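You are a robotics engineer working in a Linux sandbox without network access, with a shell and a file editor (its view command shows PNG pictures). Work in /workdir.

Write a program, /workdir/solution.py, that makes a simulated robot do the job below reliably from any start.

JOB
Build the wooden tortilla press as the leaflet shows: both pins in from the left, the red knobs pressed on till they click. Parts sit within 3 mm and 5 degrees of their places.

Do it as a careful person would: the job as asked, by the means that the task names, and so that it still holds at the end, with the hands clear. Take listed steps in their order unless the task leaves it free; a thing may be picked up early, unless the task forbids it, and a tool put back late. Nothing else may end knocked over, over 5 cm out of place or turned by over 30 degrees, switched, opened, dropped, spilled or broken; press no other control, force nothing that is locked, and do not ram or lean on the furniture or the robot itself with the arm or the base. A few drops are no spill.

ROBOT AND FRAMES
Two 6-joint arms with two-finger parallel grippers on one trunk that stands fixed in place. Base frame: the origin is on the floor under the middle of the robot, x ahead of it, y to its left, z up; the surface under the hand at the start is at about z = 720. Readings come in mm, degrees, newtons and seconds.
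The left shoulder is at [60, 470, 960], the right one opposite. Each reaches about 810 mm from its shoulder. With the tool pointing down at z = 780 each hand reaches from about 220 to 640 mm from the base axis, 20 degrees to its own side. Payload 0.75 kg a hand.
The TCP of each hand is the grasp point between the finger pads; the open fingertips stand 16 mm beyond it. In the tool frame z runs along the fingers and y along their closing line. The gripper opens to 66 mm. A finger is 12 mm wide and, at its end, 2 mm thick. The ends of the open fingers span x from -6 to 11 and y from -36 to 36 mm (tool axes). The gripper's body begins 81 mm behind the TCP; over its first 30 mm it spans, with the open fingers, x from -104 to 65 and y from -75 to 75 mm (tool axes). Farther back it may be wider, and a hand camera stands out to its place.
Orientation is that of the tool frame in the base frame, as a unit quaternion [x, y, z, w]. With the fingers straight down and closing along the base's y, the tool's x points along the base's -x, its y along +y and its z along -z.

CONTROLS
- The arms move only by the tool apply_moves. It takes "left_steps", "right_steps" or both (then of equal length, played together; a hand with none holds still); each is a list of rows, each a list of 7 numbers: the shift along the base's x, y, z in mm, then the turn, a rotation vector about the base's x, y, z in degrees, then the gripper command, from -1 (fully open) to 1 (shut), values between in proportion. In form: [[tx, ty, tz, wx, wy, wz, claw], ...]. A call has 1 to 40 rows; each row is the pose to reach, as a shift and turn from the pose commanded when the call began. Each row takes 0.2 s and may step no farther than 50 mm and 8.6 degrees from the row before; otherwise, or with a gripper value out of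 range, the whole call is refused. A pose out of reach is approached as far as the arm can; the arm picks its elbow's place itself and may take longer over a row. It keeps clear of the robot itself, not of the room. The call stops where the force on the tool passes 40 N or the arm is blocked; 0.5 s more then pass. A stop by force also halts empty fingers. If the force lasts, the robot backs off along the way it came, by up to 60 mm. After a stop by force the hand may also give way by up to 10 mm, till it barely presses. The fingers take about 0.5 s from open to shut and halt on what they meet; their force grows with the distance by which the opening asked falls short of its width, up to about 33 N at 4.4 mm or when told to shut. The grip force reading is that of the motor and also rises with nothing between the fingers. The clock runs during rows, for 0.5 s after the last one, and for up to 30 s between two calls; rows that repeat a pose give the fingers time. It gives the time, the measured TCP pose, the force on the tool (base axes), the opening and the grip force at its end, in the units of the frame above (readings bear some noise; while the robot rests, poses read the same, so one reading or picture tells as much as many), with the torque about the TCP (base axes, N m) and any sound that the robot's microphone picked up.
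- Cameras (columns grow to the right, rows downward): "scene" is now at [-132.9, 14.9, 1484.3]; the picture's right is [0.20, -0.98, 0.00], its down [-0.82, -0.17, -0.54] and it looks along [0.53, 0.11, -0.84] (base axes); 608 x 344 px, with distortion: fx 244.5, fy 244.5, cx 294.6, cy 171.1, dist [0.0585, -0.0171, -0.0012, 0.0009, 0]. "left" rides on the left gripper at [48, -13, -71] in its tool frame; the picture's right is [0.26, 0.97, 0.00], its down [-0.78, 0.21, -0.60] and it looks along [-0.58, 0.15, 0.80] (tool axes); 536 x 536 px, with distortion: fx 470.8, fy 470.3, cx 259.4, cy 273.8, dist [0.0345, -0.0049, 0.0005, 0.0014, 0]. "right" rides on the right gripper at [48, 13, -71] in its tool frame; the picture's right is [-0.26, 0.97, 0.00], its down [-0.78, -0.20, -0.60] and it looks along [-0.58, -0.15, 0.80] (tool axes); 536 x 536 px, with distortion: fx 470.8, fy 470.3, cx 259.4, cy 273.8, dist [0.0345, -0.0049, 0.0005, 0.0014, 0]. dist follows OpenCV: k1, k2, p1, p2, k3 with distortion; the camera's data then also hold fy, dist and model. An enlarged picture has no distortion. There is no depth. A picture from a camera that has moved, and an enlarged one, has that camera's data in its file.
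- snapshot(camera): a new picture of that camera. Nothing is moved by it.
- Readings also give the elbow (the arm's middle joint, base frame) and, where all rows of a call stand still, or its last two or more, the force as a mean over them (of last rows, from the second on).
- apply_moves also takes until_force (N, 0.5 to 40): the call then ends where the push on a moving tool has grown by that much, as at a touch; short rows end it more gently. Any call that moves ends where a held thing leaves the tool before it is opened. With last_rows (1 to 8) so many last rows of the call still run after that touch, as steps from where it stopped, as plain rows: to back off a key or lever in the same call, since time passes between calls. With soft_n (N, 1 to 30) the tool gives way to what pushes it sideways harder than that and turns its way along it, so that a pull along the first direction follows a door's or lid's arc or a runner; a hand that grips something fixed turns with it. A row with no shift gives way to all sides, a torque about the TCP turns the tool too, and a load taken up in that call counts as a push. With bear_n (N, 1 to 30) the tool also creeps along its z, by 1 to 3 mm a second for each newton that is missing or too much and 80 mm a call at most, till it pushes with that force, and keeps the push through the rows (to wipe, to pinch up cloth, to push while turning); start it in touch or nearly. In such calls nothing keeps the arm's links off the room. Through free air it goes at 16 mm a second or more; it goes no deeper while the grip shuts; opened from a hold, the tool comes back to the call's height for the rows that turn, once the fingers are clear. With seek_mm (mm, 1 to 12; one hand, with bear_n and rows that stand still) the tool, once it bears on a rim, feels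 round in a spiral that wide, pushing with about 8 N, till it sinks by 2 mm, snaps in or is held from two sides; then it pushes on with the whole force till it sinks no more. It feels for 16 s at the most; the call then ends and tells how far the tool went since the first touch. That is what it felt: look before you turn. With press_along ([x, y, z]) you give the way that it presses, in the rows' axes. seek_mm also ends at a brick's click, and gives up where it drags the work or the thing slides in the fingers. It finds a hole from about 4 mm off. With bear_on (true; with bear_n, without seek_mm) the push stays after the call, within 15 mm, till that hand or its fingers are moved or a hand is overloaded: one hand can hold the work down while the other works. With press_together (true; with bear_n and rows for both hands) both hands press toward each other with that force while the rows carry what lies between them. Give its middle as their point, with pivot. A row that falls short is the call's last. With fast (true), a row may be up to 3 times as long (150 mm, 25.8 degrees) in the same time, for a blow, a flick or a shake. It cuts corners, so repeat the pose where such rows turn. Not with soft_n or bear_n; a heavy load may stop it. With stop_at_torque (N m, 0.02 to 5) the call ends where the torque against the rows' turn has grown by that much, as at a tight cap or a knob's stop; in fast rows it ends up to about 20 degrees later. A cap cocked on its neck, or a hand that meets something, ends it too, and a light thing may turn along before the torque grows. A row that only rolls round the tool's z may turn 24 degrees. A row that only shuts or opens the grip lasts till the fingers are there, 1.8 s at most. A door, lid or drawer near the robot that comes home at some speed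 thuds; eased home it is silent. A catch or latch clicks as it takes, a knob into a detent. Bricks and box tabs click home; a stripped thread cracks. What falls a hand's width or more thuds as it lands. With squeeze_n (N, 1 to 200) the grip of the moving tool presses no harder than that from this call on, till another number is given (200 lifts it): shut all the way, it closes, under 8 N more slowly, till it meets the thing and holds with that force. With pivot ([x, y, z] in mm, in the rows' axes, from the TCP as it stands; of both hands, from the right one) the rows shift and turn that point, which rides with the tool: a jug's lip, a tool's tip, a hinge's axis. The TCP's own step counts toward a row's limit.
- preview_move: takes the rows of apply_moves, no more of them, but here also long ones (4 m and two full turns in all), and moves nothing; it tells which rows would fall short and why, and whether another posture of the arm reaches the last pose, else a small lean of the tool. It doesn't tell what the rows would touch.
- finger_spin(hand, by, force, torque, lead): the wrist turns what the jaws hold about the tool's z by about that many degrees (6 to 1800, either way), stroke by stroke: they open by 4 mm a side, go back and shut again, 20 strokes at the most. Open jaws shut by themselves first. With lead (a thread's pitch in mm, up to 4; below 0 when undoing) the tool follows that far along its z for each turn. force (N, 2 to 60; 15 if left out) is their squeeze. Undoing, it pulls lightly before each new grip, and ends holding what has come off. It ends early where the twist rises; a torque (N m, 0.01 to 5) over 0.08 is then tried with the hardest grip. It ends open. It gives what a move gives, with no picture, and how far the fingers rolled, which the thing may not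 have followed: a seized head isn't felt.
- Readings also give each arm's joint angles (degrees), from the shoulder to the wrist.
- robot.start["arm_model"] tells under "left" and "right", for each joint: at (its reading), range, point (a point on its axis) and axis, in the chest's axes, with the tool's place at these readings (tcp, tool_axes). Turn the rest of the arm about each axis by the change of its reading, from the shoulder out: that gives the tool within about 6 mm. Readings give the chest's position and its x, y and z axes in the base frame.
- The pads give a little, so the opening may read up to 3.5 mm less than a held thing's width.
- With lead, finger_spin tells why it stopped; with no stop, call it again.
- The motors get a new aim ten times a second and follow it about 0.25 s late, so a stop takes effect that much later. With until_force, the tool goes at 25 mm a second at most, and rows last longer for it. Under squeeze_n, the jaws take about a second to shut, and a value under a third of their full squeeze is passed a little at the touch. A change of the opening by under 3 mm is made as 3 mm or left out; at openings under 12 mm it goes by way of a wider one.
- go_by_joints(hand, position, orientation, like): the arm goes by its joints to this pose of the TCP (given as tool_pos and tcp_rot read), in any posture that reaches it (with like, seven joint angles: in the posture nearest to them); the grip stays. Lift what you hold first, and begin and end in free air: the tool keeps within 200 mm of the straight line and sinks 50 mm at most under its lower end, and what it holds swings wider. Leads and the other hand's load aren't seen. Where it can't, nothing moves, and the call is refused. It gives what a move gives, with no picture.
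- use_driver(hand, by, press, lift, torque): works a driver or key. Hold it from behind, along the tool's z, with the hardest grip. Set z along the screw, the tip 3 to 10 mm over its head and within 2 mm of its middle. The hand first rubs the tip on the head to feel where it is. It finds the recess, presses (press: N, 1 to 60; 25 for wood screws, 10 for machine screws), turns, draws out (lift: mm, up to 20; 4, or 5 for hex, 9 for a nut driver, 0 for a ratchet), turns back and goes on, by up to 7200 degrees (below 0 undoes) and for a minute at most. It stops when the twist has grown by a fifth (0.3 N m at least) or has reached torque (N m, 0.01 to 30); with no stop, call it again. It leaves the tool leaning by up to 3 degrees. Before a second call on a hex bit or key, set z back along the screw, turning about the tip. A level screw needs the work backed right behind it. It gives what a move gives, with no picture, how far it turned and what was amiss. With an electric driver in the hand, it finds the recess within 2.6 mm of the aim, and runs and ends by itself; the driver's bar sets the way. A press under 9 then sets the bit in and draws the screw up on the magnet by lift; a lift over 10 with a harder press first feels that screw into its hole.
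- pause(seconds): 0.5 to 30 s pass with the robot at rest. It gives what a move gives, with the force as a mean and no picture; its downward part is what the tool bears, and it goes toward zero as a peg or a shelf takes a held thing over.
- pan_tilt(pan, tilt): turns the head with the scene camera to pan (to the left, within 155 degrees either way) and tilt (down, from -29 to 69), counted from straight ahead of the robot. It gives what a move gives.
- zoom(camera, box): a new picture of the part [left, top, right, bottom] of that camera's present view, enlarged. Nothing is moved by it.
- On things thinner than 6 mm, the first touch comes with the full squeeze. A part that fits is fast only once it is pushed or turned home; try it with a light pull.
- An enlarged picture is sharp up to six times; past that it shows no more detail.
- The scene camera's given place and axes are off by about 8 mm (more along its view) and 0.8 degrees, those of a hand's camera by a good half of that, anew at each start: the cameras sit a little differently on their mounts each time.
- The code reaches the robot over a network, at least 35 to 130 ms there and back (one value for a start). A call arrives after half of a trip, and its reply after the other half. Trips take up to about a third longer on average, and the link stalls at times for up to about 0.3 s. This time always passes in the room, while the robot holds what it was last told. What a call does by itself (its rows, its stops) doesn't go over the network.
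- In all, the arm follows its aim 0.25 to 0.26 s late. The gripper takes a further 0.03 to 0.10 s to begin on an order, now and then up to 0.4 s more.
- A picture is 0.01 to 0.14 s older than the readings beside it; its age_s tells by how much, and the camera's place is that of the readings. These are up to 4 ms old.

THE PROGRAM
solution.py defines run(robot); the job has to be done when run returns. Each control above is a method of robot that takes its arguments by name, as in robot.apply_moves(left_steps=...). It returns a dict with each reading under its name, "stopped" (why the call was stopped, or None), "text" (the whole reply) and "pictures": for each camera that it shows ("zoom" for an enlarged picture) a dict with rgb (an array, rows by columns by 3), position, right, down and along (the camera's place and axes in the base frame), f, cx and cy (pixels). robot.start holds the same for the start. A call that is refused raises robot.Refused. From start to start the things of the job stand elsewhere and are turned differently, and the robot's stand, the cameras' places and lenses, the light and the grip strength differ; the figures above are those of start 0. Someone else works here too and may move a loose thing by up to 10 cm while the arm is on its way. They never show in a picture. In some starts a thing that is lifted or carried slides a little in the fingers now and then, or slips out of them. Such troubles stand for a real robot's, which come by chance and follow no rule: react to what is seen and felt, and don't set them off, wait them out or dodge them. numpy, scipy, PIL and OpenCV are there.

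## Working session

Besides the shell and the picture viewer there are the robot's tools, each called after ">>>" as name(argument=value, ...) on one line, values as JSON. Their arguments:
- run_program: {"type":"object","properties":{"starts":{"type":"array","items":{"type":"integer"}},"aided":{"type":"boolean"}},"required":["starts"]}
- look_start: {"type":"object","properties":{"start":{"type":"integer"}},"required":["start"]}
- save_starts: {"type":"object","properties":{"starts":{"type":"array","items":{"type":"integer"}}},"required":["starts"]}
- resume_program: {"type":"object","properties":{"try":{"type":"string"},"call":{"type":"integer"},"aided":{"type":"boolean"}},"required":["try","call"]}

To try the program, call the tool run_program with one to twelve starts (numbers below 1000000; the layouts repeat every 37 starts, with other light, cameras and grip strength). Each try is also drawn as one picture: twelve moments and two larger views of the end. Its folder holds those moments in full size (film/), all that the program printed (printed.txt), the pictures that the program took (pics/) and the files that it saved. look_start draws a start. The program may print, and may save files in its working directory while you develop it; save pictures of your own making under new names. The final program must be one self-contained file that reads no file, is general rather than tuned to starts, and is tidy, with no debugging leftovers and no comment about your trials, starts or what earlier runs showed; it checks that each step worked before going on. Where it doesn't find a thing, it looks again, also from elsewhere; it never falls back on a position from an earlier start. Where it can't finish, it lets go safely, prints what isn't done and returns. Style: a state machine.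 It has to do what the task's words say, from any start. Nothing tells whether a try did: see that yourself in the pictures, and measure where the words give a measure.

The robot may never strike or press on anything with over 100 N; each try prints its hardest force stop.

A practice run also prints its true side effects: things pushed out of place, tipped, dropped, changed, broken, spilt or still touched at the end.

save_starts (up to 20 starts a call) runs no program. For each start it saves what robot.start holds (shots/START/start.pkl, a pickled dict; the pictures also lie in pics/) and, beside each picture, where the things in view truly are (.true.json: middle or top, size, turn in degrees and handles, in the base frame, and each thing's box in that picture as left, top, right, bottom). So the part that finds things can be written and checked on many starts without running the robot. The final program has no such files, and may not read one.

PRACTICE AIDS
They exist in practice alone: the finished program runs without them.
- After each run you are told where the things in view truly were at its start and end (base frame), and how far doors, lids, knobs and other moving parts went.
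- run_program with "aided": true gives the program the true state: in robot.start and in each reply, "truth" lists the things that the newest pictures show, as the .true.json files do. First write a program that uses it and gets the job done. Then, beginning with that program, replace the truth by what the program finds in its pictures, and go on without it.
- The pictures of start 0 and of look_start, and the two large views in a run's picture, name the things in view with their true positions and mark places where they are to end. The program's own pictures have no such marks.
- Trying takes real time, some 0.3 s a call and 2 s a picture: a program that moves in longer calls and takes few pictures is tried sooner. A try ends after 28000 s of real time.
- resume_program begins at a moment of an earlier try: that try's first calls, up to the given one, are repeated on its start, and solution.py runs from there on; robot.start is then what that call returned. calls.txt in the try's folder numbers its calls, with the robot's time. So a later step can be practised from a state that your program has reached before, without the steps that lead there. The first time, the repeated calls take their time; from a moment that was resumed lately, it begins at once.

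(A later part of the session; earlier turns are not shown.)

```bash
cd /workdir; cat src/b_shapes.py
```

```text
# ------------------------------------------------------------------------------------------------ shapes

class Shape:
    """Samples along a thing's edges, and the convex solids that it is made of.

    A sample has a point, a tangent, the normals of the two faces that meet there and a rounding radius. Samples
    without normals lie on a cylinder's axis and stand for its outline. Drawn lines are samples marked as ridges.
    """

    def __init__(self, step=2.0):
        self.step, self.rows, self.solids, self.corners = step, [], [], []

    def line(self, a, b, face1=0 * X, face2=0 * X, radius=0.0):
        a, b = np.array(a, float), np.array(b, float)
        count = max(2, int(round(length(b - a) / self.step)))
        for share in (np.arange(count) + 0.5) / count:
            self.rows.append([*(a + share * (b - a)), *unit(b - a), *face1, *face2, radius, 0])
        return self

    def solid(self, corners, normals, radius=0.0):
        corners, normals = np.array(corners, float), unit(np.array(normals, float))
        centre = corners.mean(axis=0)
        self.corners += list(corners)
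        self.solids.append((normals, (corners @ normals.T).max(axis=0), centre, length(corners - centre).max(), radius))
        return self

    def bulk(self, low, high, radius=0.0):
        """A box that hides and obstructs, but whose edges are not looked for."""
        return self.solid(list(itertools.product(*zip(low, high))), [*AXES, *-AXES], radius)

    def box(self, low, high, radius=0.0, without=()):
        """A box; `without` names faces, as their normals, whose edges are left out."""
        bounds = {-1: np.array(low, float) + radius, 1: np.array(high, float) - radius}
        for a, u, v in itertools.product(range(3), (-1, 1), (-1, 1)):
            b, c = (a + 1) % 3, (a + 2) % 3
            if not any(u * face[b] > 0 or v * face[c] > 0 for face in without):
                ends = np.zeros((2, 3))
                ends[:, a], ends[:, b], ends[:, c] = (low[a] + 1, high[a] - 1), bounds[u][b], bounds[v][c]
                self.line(*ends, u * AXES[b], v * AXES[c], radius)
        return self.bulk(low, high, radius)

    def rectangle(self, centre, half1, half2, normal):
        corners = [np.add(centre, u * half1 + v * half2) for u, v in ((-1, -1), (1, -1), (1, 1), (-1, 1))]
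        for a, b in zip(corners, corners[1:] + corners[:1]):
            self.line(a, b, normal, normal)
        return self

    def ring(self, centre, normal, radius, rim=False, ridge=False):
        across = np.roll(np.abs(normal), 1)
        count = max(16, int(2 * np.pi * radius / self.step))
        for angle in (np.arange(count) + 0.5) * 2 * np.pi / count:
            out = across * np.cos(angle) + np.cross(normal, across) * np.sin(angle)
            self.rows.append([*np.add(centre, radius * out), *np.cross(normal, out), *normal, *(out if rim else normal), 0, ridge])
        return self

    def cylinder(self, a, b, radius, rims=(True, True)):
        a, b = np.array(a, float), np.array(b, float)
        axis = unit(b - a).round()
        self.line(a, b, radius=radius).line(b, a, radius=radius)
        for end, normal, wanted in zip((a, b), (-axis, axis), rims):
            if wanted:
                self.ring(end, normal, radius, rim=True)
        across, angles = np.roll(np.abs(axis), 1), np.arange(12) * np.pi / 6
        around = np.outer(np.cos(angles), across) + np.outer(np.sin(angles), np.cross(axis, across))
        return self.solid([*(a + radius * around), *(b + radius * around)], [*around, axis, -axis], 0.1 * radius)

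    def wedge(self, tip, root):
        """The solid between two quadrangles, with its edges at the tip and along the sides."""
        tip, root = np.array(tip, float), np.array(root, float)
        corners = np.vstack([tip, root])
        faces = unit(np.cross(np.roll(tip, -1, axis=0) - tip, root - tip))
        faces *= np.sign(np.sum(faces * (tip - corners.mean(axis=0)), axis=1))[:, None]
        for i in range(4):
            self.line(tip[i], root[i], faces[i - 1], faces[i]).line(tip[i], tip[(i + 1) % 4], faces[i], Z)
        return self.solid(corners, [*faces, Z, -Z])

    def finish(self):
        rows = np.array(self.rows, float).reshape(-1, 14)
        self.points, self.tangents, self.face1, self.face2 = np.split(rows[:, :12], 4, axis=1)
        self.radii, self.ridges = rows[:, 12], rows[:, 13] > 0
        self.outward = self.face1 + self.face2
        self.skin = np.vstack([(self.points + unit(self.outward) * self.radii[:, None])[::2], self.corners])
        return self

    def contour(self, eye):
        """Where the edges appear from a viewpoint, and which of them face it."""
        sight = unit(eye - self.points)
        facing1, facing2 = np.sum(sight * self.face1, axis=1), np.sum(sight * self.face2, axis=1)
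        offset = unit(np.cross(self.tangents, sight))
        offset *= np.where(np.sum(offset * self.outward, axis=1) < 0, -1, 1)[:, None]
        inner = (facing1 > 0) & (facing2 > 0)
        offset[inner] = unit(self.outward[inner])
        return self.points + offset * self.radii[:, None], ~self.outward.any(axis=1) | (np.maximum(facing1, facing2) > 0.1)

    def hides(self, eye, points, margin=0.0):
        """Which points are hidden from the viewpoint by the solids, grown by a margin."""
        hidden, rays = np.zeros(len(points), bool), eye - points
        for normals, bounds, centre, size, radius in self.solids:
            share = np.clip(np.sum((centre - points) * rays, axis=1) / np.sum(rays * rays, axis=1), 0, 1)
            near = np.flatnonzero(length(points + share[:, None] * rays - centre) < size + margin)
            if len(near):
                rate = rays[near] @ normals.T
                rate[np.abs(rate) < 1e-9] = 1e-9
                cross = (bounds + margin - 0.1 - 0.45 * radius - points[near] @ normals.T) / rate
                hidden[near] |= np.where(rate > 0, cross, 1).min(axis=1).clip(max=1) > np.where(rate < 0, cross, 0).max(axis=1).clip(min=0)
        return hidden

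    def gap(self, points):
        """About how far the nearest of the points is from the solids; below zero if it is inside."""
        if not len(points):
            return np.inf
        return min((points @ normals.T - bounds).max(axis=1).min() for normals, bounds, *_ in self.solids)


# The board's origin lies on its top under the middle of the base, and the base's in the middle of its own top.
TABLE_Z, BOARD_THICKNESS, BASE_THICKNESS, BRACKET_HEIGHT, TENON = 720.0, 9.0, 28.0, 8.0, 14.0
FAR_MORTISE, NEAR_MORTISE = np.array([100.0, 31.5, 0.0]), np.array([-100.0, 27.5, 0.0])
BLOCK_HOLE, POST_HOLE, LID_HOLE, LEVER_HOLE = 28.2 * Z, 64.9 * Z, np.array([84.2, 0, 28.2]), -101.0 * X
PIN_LENGTH, PIN_HEAD, KNOB_LENGTH = 98.0, 14.0, 19.0
FINGERTIP, WIDE_OPEN = np.array([2.8, 0.0, 16.0]), 66.0
RACK_SLOTS = {"post": [(-100, 295, 14), (-34, 295, 14)], "block": [(34, 295, 14), (100, 295, 14)]}
STOCK = {"lid": [(0.7, -330.3, 0)], "lever": [(1, -195, 12)], "pin": [(40, 226, 16), (-40, 226, 16)],
         "knob": [(40, -126, 14), (-40, -126, 14)]}


def board_shape():
    shape = Shape(5.0).box((-135, -430, -BOARD_THICKNESS), (135, 430, 0), without=[-Z])
    shape.box((-125, 273, 0), (125, 317, 12), without=[-Z])
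    shape.bulk((-330, -700, -60), (330, 700, -BOARD_THICKNESS))
    shape.step = 3.0
    for sx, sy in itertools.product((-1, 1), (-1, 1)):
        for x, y in ((121, 56), (91, 86)):
            low, high = np.sort([[sx * x, sy * y, 0], [sx * 131, sy * 96, BRACKET_HEIGHT]], axis=0)
            shape.box(low, high, without=[-Z])
    for x, y, z in STOCK["pin"]:
        for dx, dy in itertools.product((-8.5, 8.5), (-16, -76)):
            shape.bulk((x + dx - 3, y + dy - 3, 0), (x + dx + 3, y + dy + 3, z))
    for x, y, z in STOCK["knob"]:
        shape.bulk((x - 15, y - 23, 0), (x + 15, y - 4, z - 7))
    return shape


def base_shape():
    shape = Shape(3.0).box((-120, -85, -BASE_THICKNESS), (120, 85, 0), without=[-Z])
    shape.rectangle((-120.2, 0, -13.6), 60 * Y, 2.9 * Z, -X)
    shape.ring(0.3 * Z, Z, 62, ridge=True).ring(0.3 * Z, Z, 36, ridge=True)
    shape.step = 1.5
    for side in (-1, 1):
        shape.rectangle(FAR_MORTISE * (1, side, 1), 11.5 * X, 6.5 * Y, Z)
        shape.rectangle(NEAR_MORTISE * (1, side, 1), 7.5 * X, 10.5 * Y, Z)
    return shape


def upright_shape(half, height, hole, tenon):
    """A hinge block or lever post, with the origin in the middle of its shoulder."""
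    shape = Shape().box((-16, -half, 0), (16, half, height), 1.2)
    shape.box((-tenon[0], -tenon[1], 1.5 - TENON), (*tenon, 0), without=[Z, -Z])
    shape.rectangle(-TENON * Z, (tenon[0] - 1.5) * X, (tenon[1] - 1.5) * Y, -Z)
    return shape.ring(hole + half * Y, Y, 5.7).ring(hole - half * Y, -Y, 5.7)


def lid_shape():
    shape = Shape(3.0).box((-97.5, -85, 0), (66.6, 85, 17.6), 1.7).box((-89.4, -20, 17.6), (97.7, 20, 37.8), 1.7)
    for x in (-60, 10):
        shape.cylinder((x, 0, 37.8), (x, 0, 47), 3.75, (True, False))
    return shape.ring(LID_HOLE + 20 * Y, Y, 5.5).ring(LID_HOLE - 20 * Y, -Y, 5.5)


def lever_shape():
    shape = Shape(3.0).box((-115, -12, -12), (49.3, 12, 12), 1.9).box((49.3, -12, -12), (115, 12, 12), 5.0, without=[-X])
    return shape.ring(LEVER_HOLE + 12 * Y, Y, 6).ring(LEVER_HOLE - 12 * Y, -Y, 6)


def bar_shape():
    shape = Shape().box((-52, -16, -7), (52, 16, 7), 1.2)
    for x, side in itertools.product((-35, 35), (-1, 1)):
        shape.ring((x, 0, 7 * side), side * Z, 4.55)
    return shape


def pin_shape():
    """The origin is under the head, and the tip points along -y."""
    shape = Shape(1.5).cylinder(0 * Y, PIN_HEAD * Y, 11).cylinder(-84 * Y, 0 * Y, 5, (False, False))
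    return shape.cylinder(-94 * Y, -86 * Y, 3, (False, False))


def knob_shape():
    """The origin is in the mouth of the hole, which faces +y."""
    return Shape(1.5).cylinder(-16 * Y, 0 * Y, 10.8, (False, True)).ring(-KNOB_LENGTH * Y, -Y, 8).ring(0 * Y, Y, 4.1)


def finger_section(back):
    """The corners of the finger on the tool's +y side, this far back from its tip, with the jaws shut."""
    low, high, inner, outer = -2.1 - 0.348 * back, 7.7 + 0.215 * back, 0.09 * back, 2.2 + 0.4 * back
    return [(x, y, FINGERTIP[2] - back) for x, y in ((low, inner), (high, inner), (high, outer), (low, outer))]


def knuckle_shape():
    shape = Shape(8.0).wedge(finger_section(50), [(-34, 6, -62), (30, 6, -62), (30, 33, -62), (-34, 33, -62)])
    return shape.box((-34, 6, -81), (30, 33, -62))


def palm_shape(side):
    """The gripper's rail, its motor and wrist, the hand camera and the block opposite it."""
    shape = Shape(12.0).box((-30, -75, -111), (30, 75, -81)).box((-35, -30, -225), (35, 30, -111))
    shape.box((47, -13 * side - 12, -105), (72, -13 * side + 12, -73)).box((-104, -25, -160), (-35, 25, -105))
    return shape


SHAPES = {name: shape.finish() for name, shape in {
    "board": board_shape(), "base": base_shape(), "block": upright_shape(11, 44.2, BLOCK_HOLE, (11, 6)),
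    "post": upright_shape(15, 80.2, POST_HOLE, (7, 10)), "lid": lid_shape(), "lever": lever_shape(), "bar": bar_shape(),
    "pin": pin_shape(), "knob": knob_shape(),
    "finger": Shape().wedge(finger_section(0), finger_section(50)), "knuckle": knuckle_shape(),
    "left": palm_shape(1), "right": palm_shape(-1), "forearm": Shape(15.0).box((-FOREARM, -35, -35), (0, 35, 35)),
    "leaflet": Shape(12.0).wedge([(265, -190, 260), (275, -190, 260), (275, 190, 260), (265, 190, 260)],
                                 [(170, -190, -9), (370, -190, -9), (370, 190, -9), (170, 190, -9)])}.items()}
```

```bash
cd /workdir; cat src/c_vision.py src/d_search.py
```

```text
# ------------------------------------------------------------------------------------------------ pictures

def picture_pose(picture):
    T = np.eye(4)
    T[:3, :3] = Rotation.from_matrix(np.array([picture[key] for key in ("right", "down", "along")], float).T).as_matrix()
    T[:3, 3] = picture["position"]
    return T


def band(value, low, high, soft):
    return np.clip(np.minimum(value - low, high - value) / soft + 0.5, 0, 1)


class View:
    """An undistorted picture; `pose` is the best estimate of where its camera stood."""

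    def __init__(self, picture, camera):
        self.camera, self.pose = camera, picture_pose(picture)
        self.rgb = np.asarray(picture["rgb"], np.uint8)
        self.focus, self.centre = picture["f"], np.array([picture["cx"], picture["cy"]])
        self.size = np.array(self.rgb.shape[1::-1])
        self.tone = cv2.GaussianBlur(np.sqrt(self.rgb.astype(np.float32) / 255 + 0.02), (0, 0), 0.7)
        self.maps = {}

    def project(self, points):
        local = carry(inv(self.pose), points)
        return local[..., :2] / np.maximum(local[..., 2:], 1.0) * self.focus + self.centre

    def inside(self, pixels, border=4):
        return np.all((pixels > border) & (pixels < self.size - 1 - border), axis=-1)

    def normals(self, points, tangents):
        along = self.project(points + 0.1 * tangents) - self.project(points)
        return unit(along[:, ::-1] * (-1, 1))

    def scale(self, point):
        """Pixels to the mm at a point."""
        return self.focus / max(carry(inv(self.pose), point)[2], 20.0)

    def slopes(self, points, normals):
        """How far the points' pixels move along their normals for each part of a twist of the points."""
        local = carry(inv(self.pose), points)
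        push = np.c_[normals, -np.sum(normals * local[:, :2], axis=1) / local[:, 2]] * (self.focus / local[:, 2:])
        push = push @ self.pose[:3, :3].T
        return np.hstack([push, np.cross(points, push)])

    def edges(self, pixels, normals, ridges, reach):
        """How far along each normal the best edge or drawn line lies, and how much it is to be trusted."""
        steps = np.arange(-np.ceil(reach) - 2, np.ceil(reach) + 2.01, 0.5)
        profile = 0
        for aside in (-1.5, 0, 1.5):
            at = pixels[:, None] + steps[:, None] * normals[:, None] + aside * (normals[:, ::-1] * (1, -1))[:, None]
            profile = profile + cv2.remap(self.tone, at.astype(np.float32), None, cv2.INTER_LINEAR, borderMode=cv2.BORDER_REPLICATE) / 3
        strength = length(profile[:, 4:-2] - profile[:, 2:-4])
        strength[ridges] = (profile[ridges, 6:] + profile[ridges, :-6] - 2 * profile[ridges, 3:-3]).mean(axis=2).clip(min=0)
        steps = steps[4:-4]
        before, here, after = strength[:, :-2], strength[:, 1:-1], strength[:, 2:]
        merit = np.sqrt(here) * (here >= before) * (here >= after) * np.exp(-0.5 * (steps / reach) ** 2)
        rows, best = np.arange(len(pixels)), merit.argmax(axis=1)
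        before, here, after = before[rows, best], here[rows, best], after[rows, best]
        offsets = steps[best] + np.clip(0.25 * (before - after) / np.minimum(before - 2 * here + after, -1e-9), -0.5, 0.5)
        return offsets, (merit[rows, best] > 0) * here**4 / (here**4 + 0.014**4)

    def outlines(self, pixels, normals, shrink):
        """Between 0 and 1: whether an edge of the right direction passes within a few pixels of the shrunk picture."""
        level = int(np.clip(np.round(-2 * np.log2(shrink)), 0, 5))
        shrink = 2 ** (-level / 2)
        if level not in self.maps:
            tone = cv2.GaussianBlur(cv2.resize(self.tone, None, fx=shrink, fy=shrink, interpolation=cv2.INTER_AREA), (0, 0), 1.0)
            gx, gy = cv2.Sobel(tone, -1, 1, 0) / 8, cv2.Sobel(tone, -1, 0, 1) / 8
            xx, xy, yy = (gx * gx).sum(axis=2), (gx * gy).sum(axis=2), (gy * gy).sum(axis=2)
            self.maps[level] = np.array([
                cv2.GaussianBlur(((xx * np.cos(a) ** 2 + xy * np.sin(2 * a) + yy * np.sin(a) ** 2) / (xx + yy + 1e-4)) ** 4, (0, 0), 1.0)
                for a in np.arange(12) * np.pi / 12], np.float32)
        table = self.maps[level]
        turn = np.rint(np.arctan2(normals[..., 1], normals[..., 0]) * 12 / np.pi).astype(int) % 12
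        column, row = np.moveaxis(((pixels + 0.5) * shrink).astype(int), -1, 0)
        return table[turn, row.clip(0, table.shape[1] - 1), column.clip(0, table.shape[2] - 1)]

    def colours(self, pixels, colour):
        """Between 0 and 1: whether the pixels have the named colour."""
        if colour not in self.maps:
            hue, saturation, value = cv2.split(cv2.cvtColor(cv2.GaussianBlur(self.rgb.astype(np.float32) / 255, (0, 0), 1.0), cv2.COLOR_RGB2HSV))
            hue = (hue + 180) % 360 - 180
            self.maps[colour] = {
                "brown": lambda: band(hue, 9, 30, 6) * band(saturation, 0.36, 2, 0.1) * band(value, 0.12, 2, 0.06),
                "maroon": lambda: band(hue, -25, 13, 6) * band(saturation, 0.33, 2, 0.1) * band(value, 0.06, 0.8, 0.06),
                "red": lambda: band(hue, -20, 12, 6) * band(saturation, 0.5, 2, 0.1) * band(value, 0.25, 2, 0.1),
                "pale": lambda: band(hue, 27, 65, 6) * band(saturation, 0.12, 2, 0.06),
                "green": lambda: band(hue, 85, 160, 10) * band(saturation, 0.3, 2, 0.1),
                "black": lambda: band(value, -1, 0.3, 0.1)}[colour]()
        column, row = np.moveaxis((pixels + 0.5).astype(int), -1, 0)
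        return self.maps[colour][row.clip(0, self.size[1] - 1), column.clip(0, self.size[0] - 1)]

    def align(self, points, normals, doubt):
        """The small rigid motion, within the covariance `doubt` about their middle, that lays the samples best on edges."""
        middle, every = points.mean(axis=0), max(1, len(points) // 220)
        points, normals = points[::every], normals[::every]
        slopes = self.slopes(points, normals) @ twist_map(pose(middle))
        metric, prior, random = slopes.T @ slopes / len(points), np.linalg.inv(doubt), np.random.default_rng(0)
        count = int(np.clip(40 * np.sqrt(np.linalg.det(np.eye(6) + doubt @ metric / 4)), 200, 12000))
        guesses = np.vstack([np.zeros(6), random.multivariate_normal(np.zeros(6), 1.7 * doubt, count)])
        for shrink, scatter in ((0.35 if count > 3000 else 0.5, 3.5), (0.5, 2.0), (0.7, 1.2), (1.0, 0.7), (1.0, 0.7)):
            merit = -0.002 * np.sum(guesses @ prior * guesses, axis=1)
            for part in np.array_split(np.arange(len(guesses)), len(guesses) // 1000 + 1):
                pixels = self.project(points + guesses[part, None, :3] + np.cross(guesses[part, None, 3:] * DEGREE, points - middle))
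                merit[part] += np.mean(self.inside(pixels, 0) * (self.outlines(pixels, normals, shrink) - 0.15), axis=1)
            best = guesses[np.argsort(-merit)[:max(6, len(guesses) // 60)]]
            near = np.linalg.inv(prior + metric / scatter**2 * 3)
            guesses = np.vstack([best, best.repeat(40, axis=0) + random.multivariate_normal(np.zeros(6), (near + near.T) / 2, 40 * len(best))])
        return pose(middle + best[0, :3], best[0, 3:]) @ pose(-middle)


# ------------------------------------------------------------------------------------------------ what is believed

def spread(shift, turn):
    """Standard deviations of a pose, each of the two parts given as one number or three."""
    return np.r_[np.broadcast_to(shift, 3), np.broadcast_to(turn, 3)].astype(float)


class Body:
    """A frame that rides on a parent frame, with a shape or without. Its six errors are in its own axes."""

    errors = 6

    def __init__(self, kind=None, parent=None, local=np.eye(4)):
        self.kind, self.parent, self.local, self.slot = kind, parent, local, None
        self.known = True

    @property
    def pose(self):
        return self.local if self.parent is None else self.parent.pose @ self.local

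    @property
    def at(self):
        return self.pose[:3, 3]

    def motion(self, size):
        """The twist that each of the filter's errors gives this frame."""
        G = np.zeros((6, size)) if self.parent is None else self.parent.motion(size)
        if self.slot is not None:
            G[:, self.slot] = twist_map(self.pose)
        return G

    def nudge(self, by):
        self.local = self.local @ pose(by[:3], by[3:])

    def rides_on(self, other):
        return self is other or (self.parent is not None and self.parent.rides_on(other))


class Linkage(Body):
    """The tool's pose by an arm's joints, whose errors are the joints' offsets, their sag and the shoulder's place."""

    errors = 12
    SPREAD = np.array([1.5, 1.5, 1.5, 1.8, 1.8, 1.8, 0.8, 0.8, 0.8, 2, 2, 2])

    def __init__(self, side):
        super().__init__()
        self.side, self.local, self.q, self.cached = side, np.zeros(12), np.zeros(6), (None, None)

    def solve(self, q):
        """The true tool pose at these readings, and its twist for each error."""
        frames, axes, tool = links(self.side, q)
        loads = np.cross(tool[:3, 3] - frames[:, :3, 3], -Z)
        bends = np.zeros((6, 9))
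        bends[:, :6] = np.eye(6)
        bends[[1, 2, 4], [6, 7, 8]] = np.sum(loads * axes, axis=1)[[1, 2, 4]] / (500, 300, 150)
        frames, axes, tool = links(self.side, q + bends @ self.local[:9])
        twists = np.vstack([np.cross(frames[:, :3, 3], axes).T, axes.T]) * DEGREE
        return shifted(tool, self.local[9:]), np.hstack([twists @ bends, np.eye(6, 3)])

    def solved(self):
        key = self.q.tobytes() + self.local.tobytes()
        if key != self.cached[0]:
            self.cached = (key, self.solve(self.q))
        return self.cached[1]

    @property
    def pose(self):
        return self.solved()[0]

    def motion(self, size):
        G = np.zeros((6, size))
        G[:, self.slot] = self.solved()[1]
        return G

    def nudge(self, by):
        self.local = self.local + by


class Belief:
    """A Kalman filter over the errors of all bodies, updated with the edges found in pictures."""

    def __init__(self):
        self.bodies, self.cov = [], np.zeros((0, 0))

    def add(self, body, deviations=None):
        self.bodies.append(body)
        if deviations is not None:
            body.slot = slice(len(self.cov), len(self.cov) + body.errors)
            self.cov = np.pad(self.cov, (0, body.errors))
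            self.loosen(body, deviations)
        return body

    def loosen(self, body, deviations):
        self.cov[body.slot, body.slot] += np.diag(np.square(deviations))

    def fade(self, body, share, deviations):
        """Keeps only a share of what is known about an error that wanders about zero."""
        body.local = blend(np.eye(4), body.local, share)
        self.cov[body.slot] *= share
        self.cov[:, body.slot] *= share
        self.loosen(body, deviations * np.sqrt(1 - share**2))

    def put(self, body, parent, T, deviations):
        """Starts afresh with a body, at the pose T and riding on the parent."""
        body.parent, body.local, body.known = parent, inv(parent.pose) @ T, True
        self.cov[body.slot], self.cov[:, body.slot] = 0, 0
        self.loosen(body, deviations)

    def save(self):
        return [(body.parent, body.local, body.known) for body in self.bodies], self.cov.copy()

    def restore(self, saved):
        for body, state in zip(self.bodies, saved[0]):
            body.parent, body.local, body.known = state
        self.cov = saved[1].copy()

    def doubt(self, body, other, point):
        """Covariance of the shift (mm) of a point of a body, and of its turn (degrees), against another body."""
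        G = np.linalg.solve(twist_map(pose(point)), body.motion(len(self.cov)) - other.motion(len(self.cov)))
        return G @ self.cov @ G.T

    def solids(self, without=()):
        return [body for body in self.bodies if body.kind and body.known and body not in without]

    def hidden(self, view, points):
        """Which points other bodies hide in a view. The robot's parts are modelled roughly and get a margin."""
        hidden = np.zeros(len(points), bool)
        for body in self.solids():
            back = inv(body.pose)
            margin = {"finger": 1.0, "knuckle": 1.5, "left": 3.0, "right": 3.0, "forearm": 5.0}.get(body.kind, 0.0)
            eye = carry(back, view.pose[:3, 3])
            if not margin or SHAPES[body.kind].gap(eye[None]) > margin:
                hidden |= SHAPES[body.kind].hides(eye, carry(back, points), margin)
        return hidden

    def visible(self, view, bodies):
        """For each body the indices of the edge samples that the view should show."""
        facing = {}
        for body in bodies:
            points, chosen = SHAPES[body.kind].contour(carry(inv(body.pose), view.pose[:3, 3]))
            points = carry(body.pose, points)
            chosen = np.flatnonzero(chosen & view.inside(view.project(points)) & (carry(inv(view.pose), points)[:, 2] > 30))
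            facing[body] = (chosen, points[chosen])
        hidden = self.hidden(view, np.vstack([points for _, points in facing.values()]))
        hidden = dict(zip(facing, np.split(hidden, np.cumsum([len(chosen) for chosen, _ in facing.values()])[:-1])))
        shown = {body: chosen if body.kind == "finger" else chosen[~hidden[body]] for body, (chosen, _) in facing.items()}
        return {body: chosen for body, chosen in shown.items() if len(chosen) >= 6}

    @staticmethod
    def samples(view, body, chosen):
        shape, T = SHAPES[body.kind], body.pose
        points = carry(T, shape.contour(carry(inv(T), view.pose[:3, 3]))[0][chosen])
        return points, view.project(points), view.normals(points, shape.tangents[chosen] @ T[:3, :3].T)

    def rough_alignment(self, view, shown):
        """A coarse match of the whole picture; what rides in either hand is matched by itself."""
        groups, motions = {}, {}
        for body in shown:
            holder = [other for other in self.bodies if isinstance(other, Linkage) and body.rides_on(other)]
            if body.kind != "finger":
                groups.setdefault(tuple(holder), []).append(body)
        for group in groups.values():
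            points, _, normals = map(np.vstack, zip(*(self.samples(view, body, shown[body]) for body in group)))
            doubt = self.doubt(max(group, key=lambda body: len(shown[body])), view.camera, points.mean(axis=0))
            motions.update(dict.fromkeys(group, view.align(points, normals, doubt + np.diag(spread(0.6, 0.2) ** 2))))
        return motions

    def evidence(self, view, body, chosen, reach, motion=None):
        """The information that a view holds on a body's twist against the camera, and the share of edges found."""
        points, pixels, normals = self.samples(view, body, chosen)
        shape, middle = SHAPES[body.kind], points.mean(axis=0)
        start = pixels if motion is None else view.project(carry(motion, points))
        offsets, trust = view.edges(start, normals, shape.ridges[chosen], reach)
        scale = view.scale(middle)
        noise = np.hypot(0.6, 0.15 * scale)
        weights = trust / (1 + (offsets / max(reach / 3, noise)) ** 2) ** 2 * min(1.0, shape.step * scale / 4) / noise**2
        slopes = view.slopes(points, normals)
        information = slopes.T @ (slopes * weights[:, None])
        pull = slopes.T @ (weights * (offsets + np.sum((start - pixels) * normals, axis=1)))
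        # However many samples there are, the model and the lens allow only so much precision.
        floor = twist_map(pose(middle)) * spread(0.12, 0.12 / DEGREE / max(length(points - middle).mean(), 5))
        temper = np.linalg.inv(np.eye(6) + information @ floor @ floor.T)
        return temper @ information, temper @ pull, np.mean(trust * (np.abs(offsets) < 1.2 * noise + 0.4))

    def fit(self, views, bodies, rough=True):
        """Fits all errors to the views. Gives, for each view and body, the count of samples and the share found."""
        size = len(self.cov)
        prior, moved = np.linalg.inv(self.cov), np.zeros(size)
        motions, shown, found = {view: {} for view in views}, {}, {}
        for turn, reach in enumerate((4, 5, 4, 3, 2.5, 2, 2)):
            information, pull, found = prior.copy(), -prior @ moved, {}
            for view in views:
                view.pose = view.camera.pose
                if turn in (0, 1, 4):
                    shown[view] = self.visible(view, bodies)
                if turn == 0 and rough:
                    motions[view] = self.rough_alignment(view, shown[view])
                for body, chosen in shown[view].items():
                    local, drive, share = self.evidence(view, body, chosen, reach, motions[view].get(body) if turn == 0 else None)
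                    G = body.motion(size) - view.camera.motion(size)
                    information += G.T @ local @ G
                    pull += G.T @ drive
                    found[view, body] = (len(chosen), share)
            step = np.linalg.solve(information, pull)
            moved += step
            for body in self.bodies:
                if body.slot is not None:
                    body.nudge(step[body.slot])
        cov = np.linalg.inv(information)
        self.cov = (cov + cov.T) / 2
        for view in views:
            view.pose = view.camera.pose
        return found


# ------------------------------------------------------------------------------------------------ searching for a thing

def grid(low, high, step):
    lines = [np.linspace(a, b, int(round((b - a) / step)) + 1) for a, b in zip(low, high)]
    return np.stack(np.meshgrid(*lines, indexing="ij"), axis=-1).reshape(-1, len(low))


PATCHES = {
    "block": {"brown": grid((-12, -7, 4), (12, 7, 40), 12)},
    "post": {"brown": grid((-12, -11, 4), (12, 11, 76), 18)},
    "bar": {"maroon": grid((-47, -11, 0), (47, 11, 0), 11)},
    "lid": {"pale": grid((-88, -76, 12), (58, 76, 12), 36)},
    "lever": {"pale": grid((-108, -6, 0), (40, 6, 0), 12), "green": grid((56, -6, 0), (108, 6, 0), 12)},
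    "base": {"pale": grid((-110, -75, -4), (110, 75, -4), 40), "red": grid((-120, -52, -13.6), (-120, 52, -13.6), 13)},
    "pin": {"black": grid((-5, 3, -5), (5, 11, 5), 5)},
    "knob": {"red": grid((-5, -15, -5), (5, -4, 5), 5)},
    "finger": {"black": grid((-1, 3, -20), (7, 3, 10), 5)}}


class Search:
    """Rates guesses at a body's pose by the edges and colours in some views; what others hide counts for nothing."""

    CELL = 4

    def __init__(self, belief, views, without, coarse):
        self.views, self.coarse = views, coarse
        self.depths = {view: self.depth_map(belief, view, without) for view in views}

    def depth_map(self, belief, view, without):
        columns, rows = (np.arange(self.CELL / 2, size + self.CELL, self.CELL) for size in view.size)
        pixels = np.stack(np.meshgrid(columns, rows), axis=-1)
        rays = unit(np.c_[(pixels.reshape(-1, 2) - view.centre) / view.focus, np.ones(len(rows) * len(columns))])
        depth = np.full(len(rays), np.inf)
        for body in belief.solids(without):
            if body.kind == "board":
                continue
            camera = inv(body.pose) @ view.pose
            eye, local = camera[:3, 3], rays @ camera[:3, :3].T
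            for normals, bounds, centre, size, _ in SHAPES[body.kind].solids:
                near = np.flatnonzero(length(np.cross(local, centre - eye)) < size)
                rate = local[near] @ normals.T
                cross = (bounds - normals @ eye) / np.where(np.abs(rate) < 1e-9, 1e-9, rate)
                enter, leave = np.where(rate < 0, cross, -np.inf).max(axis=1), np.where(rate >= 0, cross, np.inf).min(axis=1)
                hit = (enter < leave) & (enter > 0)
                depth[near[hit]] = np.minimum(depth[near[hit]], enter[hit])
        return cv2.erode(depth.reshape(len(rows), len(columns)).astype(np.float32), np.ones((2, 2)))

    def shows(self, view, points):
        pixels = view.project(points)
        column, row = np.moveaxis((pixels.clip(0, view.size - 1) / self.CELL).astype(int), -1, 0)
        return pixels, view.inside(pixels) & (length(points - view.pose[:3, 3]) < self.depths[view][row, column] + 8)

    def rate(self, kind, T, shifts):
        """For the pose T moved by each shift: the evidence for it, and how many views' worth of it is in sight."""
        shape, merit, seen = SHAPES[kind], np.zeros(len(shifts)), np.zeros(len(shifts))
        cells = np.floor((shifts - shifts.min(axis=0)) / 60)
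        for cell in np.unique(cells, axis=0):
            group = np.flatnonzero((cells == cell).all(axis=1))
            middle = shifts[group].mean(axis=0)
            here, aside = shifted(T, middle), (shifts[group] - middle)[:, None]
            for view in self.views:
                eye = carry(inv(here), view.pose[:3, 3])
                points, chosen = shape.contour(eye)
                chosen = np.flatnonzero(chosen)
                chosen = chosen[::max(1, len(chosen) // 90)]
                chosen = chosen[~shape.hides(eye, points[chosen])]
                points = carry(here, points[chosen])
                normals = view.normals(points, shape.tangents[chosen] @ here[:3, :3].T)
                pixels, shown = self.shows(view, points + aside)
                outline = view.outlines(pixels, normals, 1.5 / (self.coarse * view.scale(points.mean(axis=0))))
                merit[group] += np.mean(shown * (outline - 0.25), axis=1)
                seen[group] += shown.mean(axis=1)
                for colour, patch in PATCHES[kind].items():
                    pixels, shown = self.shows(view, carry(here, patch) + aside)
                    merit[group] += np.mean(shown * (view.colours(pixels, colour) - 0.7), axis=1) / len(PATCHES[kind])
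        return merit, seen
```

```bash
cd /workdir; cat src/e_robot.py src/z_dev.py
```

```text
# ------------------------------------------------------------------------------------------------ clearance

class Cluster:
    """Several posed shapes as one set of points and solids, for measuring clearances."""

    def __init__(self, pieces):
        solids = [(normals @ T[:3, :3].T, bounds, T[:3, 3]) for kind, T in pieces for normals, bounds, *_ in SHAPES[kind].solids]
        self.points = np.vstack([carry(T, SHAPES[kind].skin) for kind, T in pieces]).astype(np.float32)
        most = max(len(bounds) for _, bounds, _ in solids)
        planes = np.array([np.resize(np.c_[normals, -bounds - normals @ at], (most, 4)) for normals, bounds, at in solids], np.float32)
        self.normals, self.offsets = planes[..., :3].transpose(1, 0, 2), planes[..., 3].T[..., None]
        self.low, self.high = self.points.min(axis=0) - 30, self.points.max(axis=0) + 30

    def distance(self, points):
        points = points[np.all((points > self.low) & (points < self.high), axis=1)].astype(np.float32)
        if not len(points):
            return 30.0
        middle, size = points.mean(axis=0), length(np.ptp(points, axis=0))
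        near = (self.normals @ middle + self.offsets[..., 0]).max(axis=0) < size + 30
        if not near.any():
            return 30.0
        return min(30.0, float((self.normals[:, near] @ points.T + self.offsets[:, near]).max(axis=0).min()))

    def clearance(self, other, T):
        """The gap, up to 30 mm, to another cluster that stands at the pose T."""
        return min(self.distance(carry(T, other.points)), other.distance(carry(inv(T), self.points)))


# ------------------------------------------------------------------------------------------------ the robot

class Trouble(Exception):
    """A step has gone wrong in a way that a fresh look and another attempt may mend."""


WANDER = spread(0.8, 0.3)
PARK = {name: shifted(pointing(0, 0), (330, 470 * side, 990)) for name, side in SIDES.items()}


def reported_pose(reply, name):
    T = pose(reply[name + "_tool_pos"])
    T[:3, :3] = Rotation.from_quat(reply[name + "_tcp_rot"]).as_matrix()
    return T


def jaw_poses(gap):
    return [pose(gap / 2 * Y), np.diag([1.0, -1, 1, 1]) @ pose(gap / 2 * Y)]


class Arm:
    """One arm: where it truly is, and the commands that bring its soft, sticky joints to given angles."""

    def __init__(self, name, belief, start):
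        self.name, self.side, self.belief = name, SIDES[name], belief
        self.linkage = belief.add(Linkage(self.side), Linkage.SPREAD)
        self.tool = belief.add(Body(name, self.linkage), WANDER)
        mount = inv(reported_pose(start, name)) @ picture_pose(start["pictures"][name])
        self.camera = belief.add(Body(None, self.tool, mount), spread(3.5, 0.35))
        self.fingers = [belief.add(Body("finger", self.tool)) for _ in range(2)]
        self.knuckles = [belief.add(Body("knuckle", finger)) for finger in self.fingers]
        self.forearm = belief.add(Body("forearm", self.tool))
        self.linkage.q = np.delete(start[name + "_joint angles"], 2)
        self.aim, self.opening, self.held = reported_pose(start, name), WIDE_OPEN, None
        # By how much the command must lead each joint to move it down (first row) or up (second row).
        self.lead = np.array([[-0.2, -1.7, -0.9, -0.2, -0.2, -0.1], [0.2, 0.65, 0.4, 0.2, 0.2, 0.1]])
        self.sense = np.zeros(6, int)
        self.read(start)

    @property
    def q(self):
        return self.linkage.q

    @property
    def pose(self):
        return self.tool.pose

    def read(self, reply):
        """Takes in new readings. The part of the error that the joints do not explain changes as the hand travels."""
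        angles = np.delete(reply[self.name + "_joint angles"], 2)
        fine = inverse(self.side, reported_pose(reply, self.name), angles)
        before, self.linkage.q = self.pose, angles if fine is None or np.abs(fine - angles).max() > 0.4 else fine
        distance, angle = apart(before, self.pose)
        if distance + angle > 0.3:
            self.belief.fade(self.tool, np.exp(-(distance + 3 * angle + 8) / 500), WANDER)
        self.gap, self.force = reply[self.name + "_finger_gap"], np.array(reply[self.name + "_contact_force"])
        for finger, T in zip(self.fingers, jaw_poses(self.gap)):
            finger.local = T
        frames, _, tool = links(self.side, self.q)
        self.forearm.local = inv(tool) @ frames[3]

    def pose_at(self, q):
        return self.linkage.solve(q)[0] @ self.tool.local

    def joints_for(self, T, like=None, rounds=3):
        """The readings at which the tool truly has the pose T, or None."""
        error = inv(forward(self.side, self.q)) @ self.pose
        for turn in range(rounds):
            q = inverse(self.side, T @ inv(error), like)
            if q is None:
                return None
            if turn < rounds - 1:
                error = inv(forward(self.side, q)) @ self.pose_at(q)
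        return q if np.all((q > JOINT_LOW + 2) & (q < JOINT_HIGH - 2)) else None

    def hand(self, gap, load=()):
        """The gripper in the tool's axes, with its load as pairs of kind and pose."""
        return Cluster([(self.name, np.eye(4)), *((kind, T) for kind in ("finger", "knuckle") for T in jaw_poses(gap)), *load])

    def line(self, *poses, step=12.0):
        """Joint angles, one set a row, along straight lines through the poses."""
        path, here = [self.q], self.pose
        for T in poses:
            distance, angle = apart(here, T)
            count = int(max(distance / step, angle * 4 / step)) + 1
            for k in range(1, count + 1):
                path.append(self.joints_for(blend(here, T, k / count), path[-1]))
                if path[-1] is None:
                    raise Trouble(f"the {self.name} arm cannot reach along its line")
            here = T
        return path[1:]

    def swing(self, start, goal, step=32.0):
        """Joint angles, one set a row, of an even swing that starts and ends gently."""
        probes = [forward(self.side, start + share * (goal - start)) for share in np.linspace(0, 1, 7)]
        pace = max(max(distance / step, angle * 5 / step) for distance, angle in map(apart, probes, probes[1:]))
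        count = int(7.5 * pace) + 1
        shares = np.arange(1, count + 1) / count
        return [start + (share - np.sin(2 * np.pi * share) / (9 * np.pi)) * (goal - start) for share in shares]

    def commands(self, path, push=0.0):
        """The commanded poses for a path: each joint leads by its friction, and the slack is taken up first."""
        commands, last = [], self.q
        for q in path:
            change = q - last
            self.sense = np.where(np.abs(change) > 0.02, np.sign(change), self.sense).astype(int)
            lead = self.lead.mean(axis=0) + self.sense * (self.lead[1] - self.lead[0]) / 2
            if not commands:
                commands.append(last + lead - self.sense * 0.1 * (self.lead[1] - self.lead[0]))
            commands.append(q + lead + push)
            last = q
        self.command = commands[-1]
        return [forward(self.side, np.clip(q, JOINT_LOW, np.minimum(JOINT_HIGH, 180))) for q in commands]

    def learn(self):
        """After a move in free air, each joint has stopped where the lead just fails to move it."""
        for joint in np.flatnonzero(self.sense):
            row = int(self.sense[joint] > 0)
            self.lead[row, joint] = np.clip(self.command[joint] - self.q[joint], -4, 4)
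            shortfall = max(0.0, 0.05 - (self.lead[1, joint] - self.lead[0, joint]))
            self.lead[1 - row, joint] -= self.sense[joint] * shortfall

    def rows(self, poses):
        claw = float(np.clip(1 - 2 * self.opening / WIDE_OPEN, -1, 1))
        rows = [[*map(float, T[:3, 3] - self.aim[:3, 3]), *map(float, turn_of(T @ inv(self.aim))), claw] for T in poses]
        self.aim = poses[-1]
        return rows


class Rig:
    """The robot with its belief about the room: moving, looking, and keeping the two in step."""

    def __init__(self, robot):
        self.robot, self.belief = robot, Belief()
        self.room = Body()
        self.eye = self.belief.add(Body(None, self.room), spread(8, 0.6))
        self.arms = [Arm(name, self.belief, robot.start) for name in SIDES]
        self.left, self.right = self.arms
        self.lenses = {name: {key: picture[key] for key in ("f", "cx", "cy", "dist")} | {"size": picture["rgb"].shape[1::-1]}
                       for name, picture in robot.start["pictures"].items()}
        self.heard = ""

    def call(self, name, **arguments):
        reply = getattr(self.robot, name)(**arguments)
        if "left_tool_pos" in reply:
            for arm in self.arms:
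                arm.read(reply)
        self.heard += reply["text"]
        return reply

    def anchor(self, arm):
        """Makes the commanded pose a known one: the present reading."""
        arm.aim, arm.sense = forward(arm.side, arm.q), np.zeros(6, int)
        self.call("go_by_joints", hand=arm.name, position=arm.aim[:3, 3].tolist(), like=np.insert(arm.q, 2, 0).tolist(),
                  orientation=Rotation.from_matrix(arm.aim[:3, :3]).as_quat().tolist())

    def send(self, plans, **options):
        """Plays commanded poses, a list for each arm, in rows that keep to the limits. False if the call was stopped."""
        count = max(map(len, plans.values()))
        rows, last = {arm: [] for arm in plans}, {arm: arm.aim for arm in plans}
        for k in range(count):
            goal = {arm: poses[min(k, len(poses) - 1)] for arm, poses in plans.items()}
            parts = 1 + int(max(max(distance / 48, angle / 8.3) for distance, angle in (apart(last[arm], goal[arm]) for arm in plans)))
            for arm in plans:
                rows[arm] += [blend(last[arm], goal[arm], (part + 1) / parts) for part in range(parts)]
            last = goal
        for first in range(0, max(map(len, rows.values())), 40):
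            reply = self.call("apply_moves", **{arm.name + "_steps": arm.rows(rows[arm][first:first + 40]) for arm in plans}, **options)
            if reply["stopped"]:
                for arm in plans:
                    self.anchor(arm)
                return False
        return True

    def move(self, paths, free=True):
        """Moves arms along their paths of joint angles; `free` says that they touch nothing at the end."""
        done = self.send({arm: (poses := arm.commands(path)) + poses[-1:] for arm, path in paths.items()})
        if done and free:
            for arm in paths:
                arm.learn()
        return done

    def grip(self, arm, opening, **options):
        """Opens or shuts the jaws, with the command midway in the joints' slack, where they hold still."""
        arm.opening, arm.sense = opening, np.zeros(6, int)
        self.send({arm: [forward(arm.side, arm.q + arm.lead.mean(axis=0))] * 4}, **options)

    def settle(self, arm, T, tolerance=0.7, rounds=4):
        """Brings the tool to the pose T, to within the tolerance in mm, and gives the error that is left."""
        for _ in range(rounds):
            distance, angle = apart(arm.pose, T)
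            if distance < tolerance and angle < 0.6 * tolerance:
                break
            if not self.move({arm: arm.line(T)}):
                raise Trouble(f"the {arm.name} hand met something")
        return apart(arm.pose, T)[0]

    def clutter(self, arm, without=()):
        return Cluster([(body.kind, body.pose) for body in self.belief.solids(without) if not body.rides_on(arm.tool)])

    def route(self, arm, goal):
        """A path to the joint angles `goal` that stays clear of everything, over higher ground if need be."""
        hand = arm.hand(max(arm.gap, arm.opening), [(arm.held.kind, arm.held.local)] if arm.held else [])
        clutter, ends, best = self.clutter(arm), (arm.q, goal), (-np.inf, None)
        poses = [arm.pose_at(q) for q in ends]
        room = [clutter.clearance(hand, T) for T in poses]
        for lifts in ((0, 0), (40, 0), (0, 40), (40, 40), (90, 40), (40, 90), (90, 90), (160, 160), (240, 240)):
            stops = [ends[0], *(self.raised(arm, q, T, lift) for q, T, lift in zip(ends, poses, lifts) if lift), ends[1]]
            path = [q for a, b in zip(stops, stops[1:]) for q in arm.swing(a, b)]
            spare = np.inf
            for a, b in zip([arm.q] + path, path):
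                for T in (arm.pose_at((a + b) / 2), arm.pose_at(b)):
                    need = min(25, *(gap + 0.15 * apart(T, end)[0] - 1 for gap, end in zip(room, poses)))
                    spare = min(spare, clutter.clearance(hand, T) - need)
                if spare < min(best[0], 0):
                    break
            if spare >= 0:
                return path
            best = max(best, (spare, path), key=lambda option: option[0])
        if best[0] < -15:
            raise Trouble(f"the {arm.name} hand has no clear way")
        return best[1]

    @staticmethod
    def raised(arm, q, T, lift):
        """The joint angles for a pose higher up, drawn toward the shoulder as far as the reach demands."""
        inward = unit((shoulder(arm.side) - T[:3, 3]) * (1, 1, 0))
        for back in range(0, 200, 10):
            above = shifted(T, lift * Z + back * inward)
            if wrist_reach(arm.side, above) < 590 and (joints := arm.joints_for(above, q, 2)) is not None:
                return joints
        return q

    def travel(self, goals):
        """Takes arms to tool poses by clear routes."""
        paths = {}
        for arm, T in goals.items():
            goal = arm.joints_for(T)
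            if goal is None:
                raise Trouble(f"a pose is out of the {arm.name} arm's reach")
            paths[arm] = self.route(arm, goal)
        if not self.move(paths):
            raise Trouble("a hand met something on its way")

    def turn_head(self, pan, tilt):
        self.call("pan_tilt", pan=pan, tilt=tilt)
        picture = self.call("zoom", camera="scene", box=[0, 0, *self.lenses["scene"]["size"]])["pictures"]["zoom"]
        self.belief.put(self.eye, self.room, picture_pose(picture), spread(8, 0.6))

    def shoot(self, arm=None, at=None, width=np.inf):
        """A view of an arm's camera, or of the head's, enlarged till it is about `width` mm high round a point."""
        name, camera = (arm.name, arm.camera) if arm else ("scene", self.eye)
        lens = self.lenses[name]
        size = np.array(lens["size"], float)
        box, middle = size, size / 2
        if at is not None:
            local = carry(inv(camera.pose), at)
            box = size * np.clip(width * lens["f"] / local[2] / size[1], 1 / 6, 1)
            slope = local[:2] / local[2]
            middle = slope * (1 + lens["dist"][0] * slope @ slope) * lens["f"] + (lens["cx"], lens["cy"])
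            middle = np.clip(middle, box / 2, size - box / 2)
        reply = self.call("zoom", camera=name, box=np.r_[middle - box / 2, middle + box / 2].round(1).tolist())
        view = View(reply["pictures"]["zoom"], camera)
        view.pose = camera.pose
        return view

    def look(self, views, bodies):
        """Updates the belief with the views, and gives the share of its edges that each body showed.

        Bodies that are not where they should be are left out of the update; those out of sight are not listed.
        """
        saved, shares = self.belief.save(), {}
        bodies = [body for body in bodies if body.known]
        for _ in range(3):
            found = self.belief.fit(views, bodies) if bodies else {}
            for body in bodies:
                counts = np.array([result for (_, other), result in found.items() if other is body]).reshape(-1, 2)
                if counts[:, 0].sum() >= 15:
                    shares[body] = float(np.average(counts[:, 1], weights=counts[:, 0]))
            missing = [body for body in bodies if shares.get(body, 1) < 0.25]
            if not missing:
                break
            bodies = [body for body in bodies if body not in missing]
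            self.belief.restore(saved)
        return shares

    def fit_camera_mount(self, arm, view):
        """Finds how the camera sits on the hand, from the open fingers in its view."""
        search, shifts = Search(self.belief, [view], self.belief.bodies, 1.5), grid((-13.5,) * 3, (13.5,) * 3, 1.5)
        merit = sum(search.rate("finger", finger.pose, shifts)[0] for finger in arm.fingers) - (length(shifts) / 40) ** 2
        saved = self.belief.save()
        arm.camera.local = shifted(arm.camera.local, -shifts[merit.argmax()] @ arm.pose[:3, :3])
        found = self.belief.fit([view], arm.fingers, rough=False)
        if len(found) == 2 and min(share for _, share in found.values()) > 0.5:
            return True
        self.belief.restore(saved)
        return False

    def viewpoint(self, arm, at, distance, rotation):
        """The tool pose with this rotation from which the camera has the point in the clear part of its view."""
        return shifted(rotation, at - carry(rotation @ arm.camera.local, unit(np.array([0, -0.15, 1])) * distance))


# ---- development harness (not part of the final program)
import json as _json, pickle as _pickle, sys as _sys, types as _types, time as _time, os as _os
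np.set_printoptions(precision=1, suppress=True, linewidth=170)
_DEV = dict(n=0, looks=0, log=None, t=0.0, job=None, truth=None, cpu=_time.process_time())

def _say(*a):
    if _DEV.get('out') is None: _DEV['out'] = open('dev.txt', 'w')
    print('%4d %5.0f' % (_DEV['n'], _DEV['t']), *a, file=_DEV['out'], flush=True)

def _register():
    m = _types.ModuleType('sol'); m.__dict__.update(globals()); _sys.modules['sol'] = m
    for k, v in list(globals().items()):
        if isinstance(v, type) and v.__module__ in (globals().get('__name__'), 'builtins') and k[0].isupper(): v.__module__ = 'sol'

Rig.__getstate__ = lambda s: {k: v for k, v in s.__dict__.items() if k != 'robot'}
View.__getstate__ = lambda s: {k: v for k, v in s.__dict__.items() if k not in ('maps', 'tone', 'rgb')} | {'png': cv2.imencode('.png', s.rgb)[1]}
def _setview(s, d):
    s.__dict__.update(d); s.rgb = cv2.imdecode(d['png'], 1); s.maps = {}
    s.tone = cv2.GaussianBlur(np.sqrt(s.rgb.astype(np.float32) / 255 + 0.02), (0, 0), 0.7)
View.__setstate__ = _setview
def _dump(name, what):
    _os.makedirs('st', exist_ok=True)
    with open('st/%s.pkl' % name, 'wb') as f: _pickle.dump(what, f)

_call = Rig.call
def _logged_call(s, name, **k):
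    before = {a.name: a.q.tolist() for a in s.arms}
    r = _call(s, name, **k)
    _DEV['n'] += 1; _DEV['t'] = r.get('t', _DEV['t'])
    if r.get('truth'): _DEV['truth'] = r['truth']
    if _DEV['log'] is None: _DEV['log'] = open('log.jsonl', 'w')
    d = {a: b for a, b in r.items() if a not in ('pictures', 'text', 'arm_model', 'truth')}
    d.update(n=_DEV['n'], name=name, args=k if name != 'apply_moves' else {a: (len(b) if a.endswith('steps') else b) for a, b in k.items()}, before=before,
             arms={a.name: dict(q=a.q, cmd=getattr(a, 'command', None), sense=a.sense, lead=a.lead, aim=a.aim, true=a.pose, held=a.held.kind if a.held else None) for a in s.arms})
    _DEV['log'].write(_json.dumps(d, default=lambda x: x.tolist()) + '\n'); _DEV['log'].flush()
    if r['stopped']: _say('STOP', r['stopped'][:150])
    for line in r['text'].split('\n'):
        if any(w in line.lower() for w in ('sound', 'heard', 'click', 'thud')): _say('SOUND', line[:150])
    return r
Rig.call = _logged_call

def _overlay(b, v, bodies):
    im = v.rgb.copy()
    for body, ch in b.visible(v, bodies).items():
        for u in b.samples(v, body, ch)[1]:
            cv2.circle(im, (int(round(u[0] * 16)), int(round(u[1] * 16))), 11, (0, 255, 255) if body.kind in ('finger', 'knob', 'bar', 'block', 'post') else (0, 0, 255), -1, cv2.LINE_AA, 4)
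    return im

def _montage(name, ims):
    _os.makedirs('ov', exist_ok=True)
    h = max(i.shape[0] for i in ims)
    cv2.imwrite('ov/%s.jpg' % name, np.hstack([np.pad(i, ((0, h - i.shape[0]), (0, 0), (0, 0))) for i in ims])[:, :, ::-1], [cv2.IMWRITE_JPEG_QUALITY, 92])

_look = Rig.look
def _logged_look(s, views, bodies, *a, **k):
    _DEV['looks'] += 1; tag = '%04d_%03d' % (_DEV['n'], _DEV['looks'])
    _dump('look' + tag, (_DEV['job'], views, bodies, a, k, _DEV['truth']))
    before = {arm: arm.pose for arm in s.arms}; t = _time.process_time()
    r = _look(s, views, bodies, *a, **k)
    _say('look', tag, ' '.join('%s %.2f' % (b.kind, x) for b, x in r.items()), '|', ' '.join('%s %.1f/%.1f' % (arm.name[0], *apart(T, arm.pose)) for arm, T in before.items()), 'cpu %.1f' % (_time.process_time() - t))
    _montage(tag, [_overlay(s.belief, v, [b for b in bodies if b.known]) for v in views])
    return r
Rig.look = _logged_look
```

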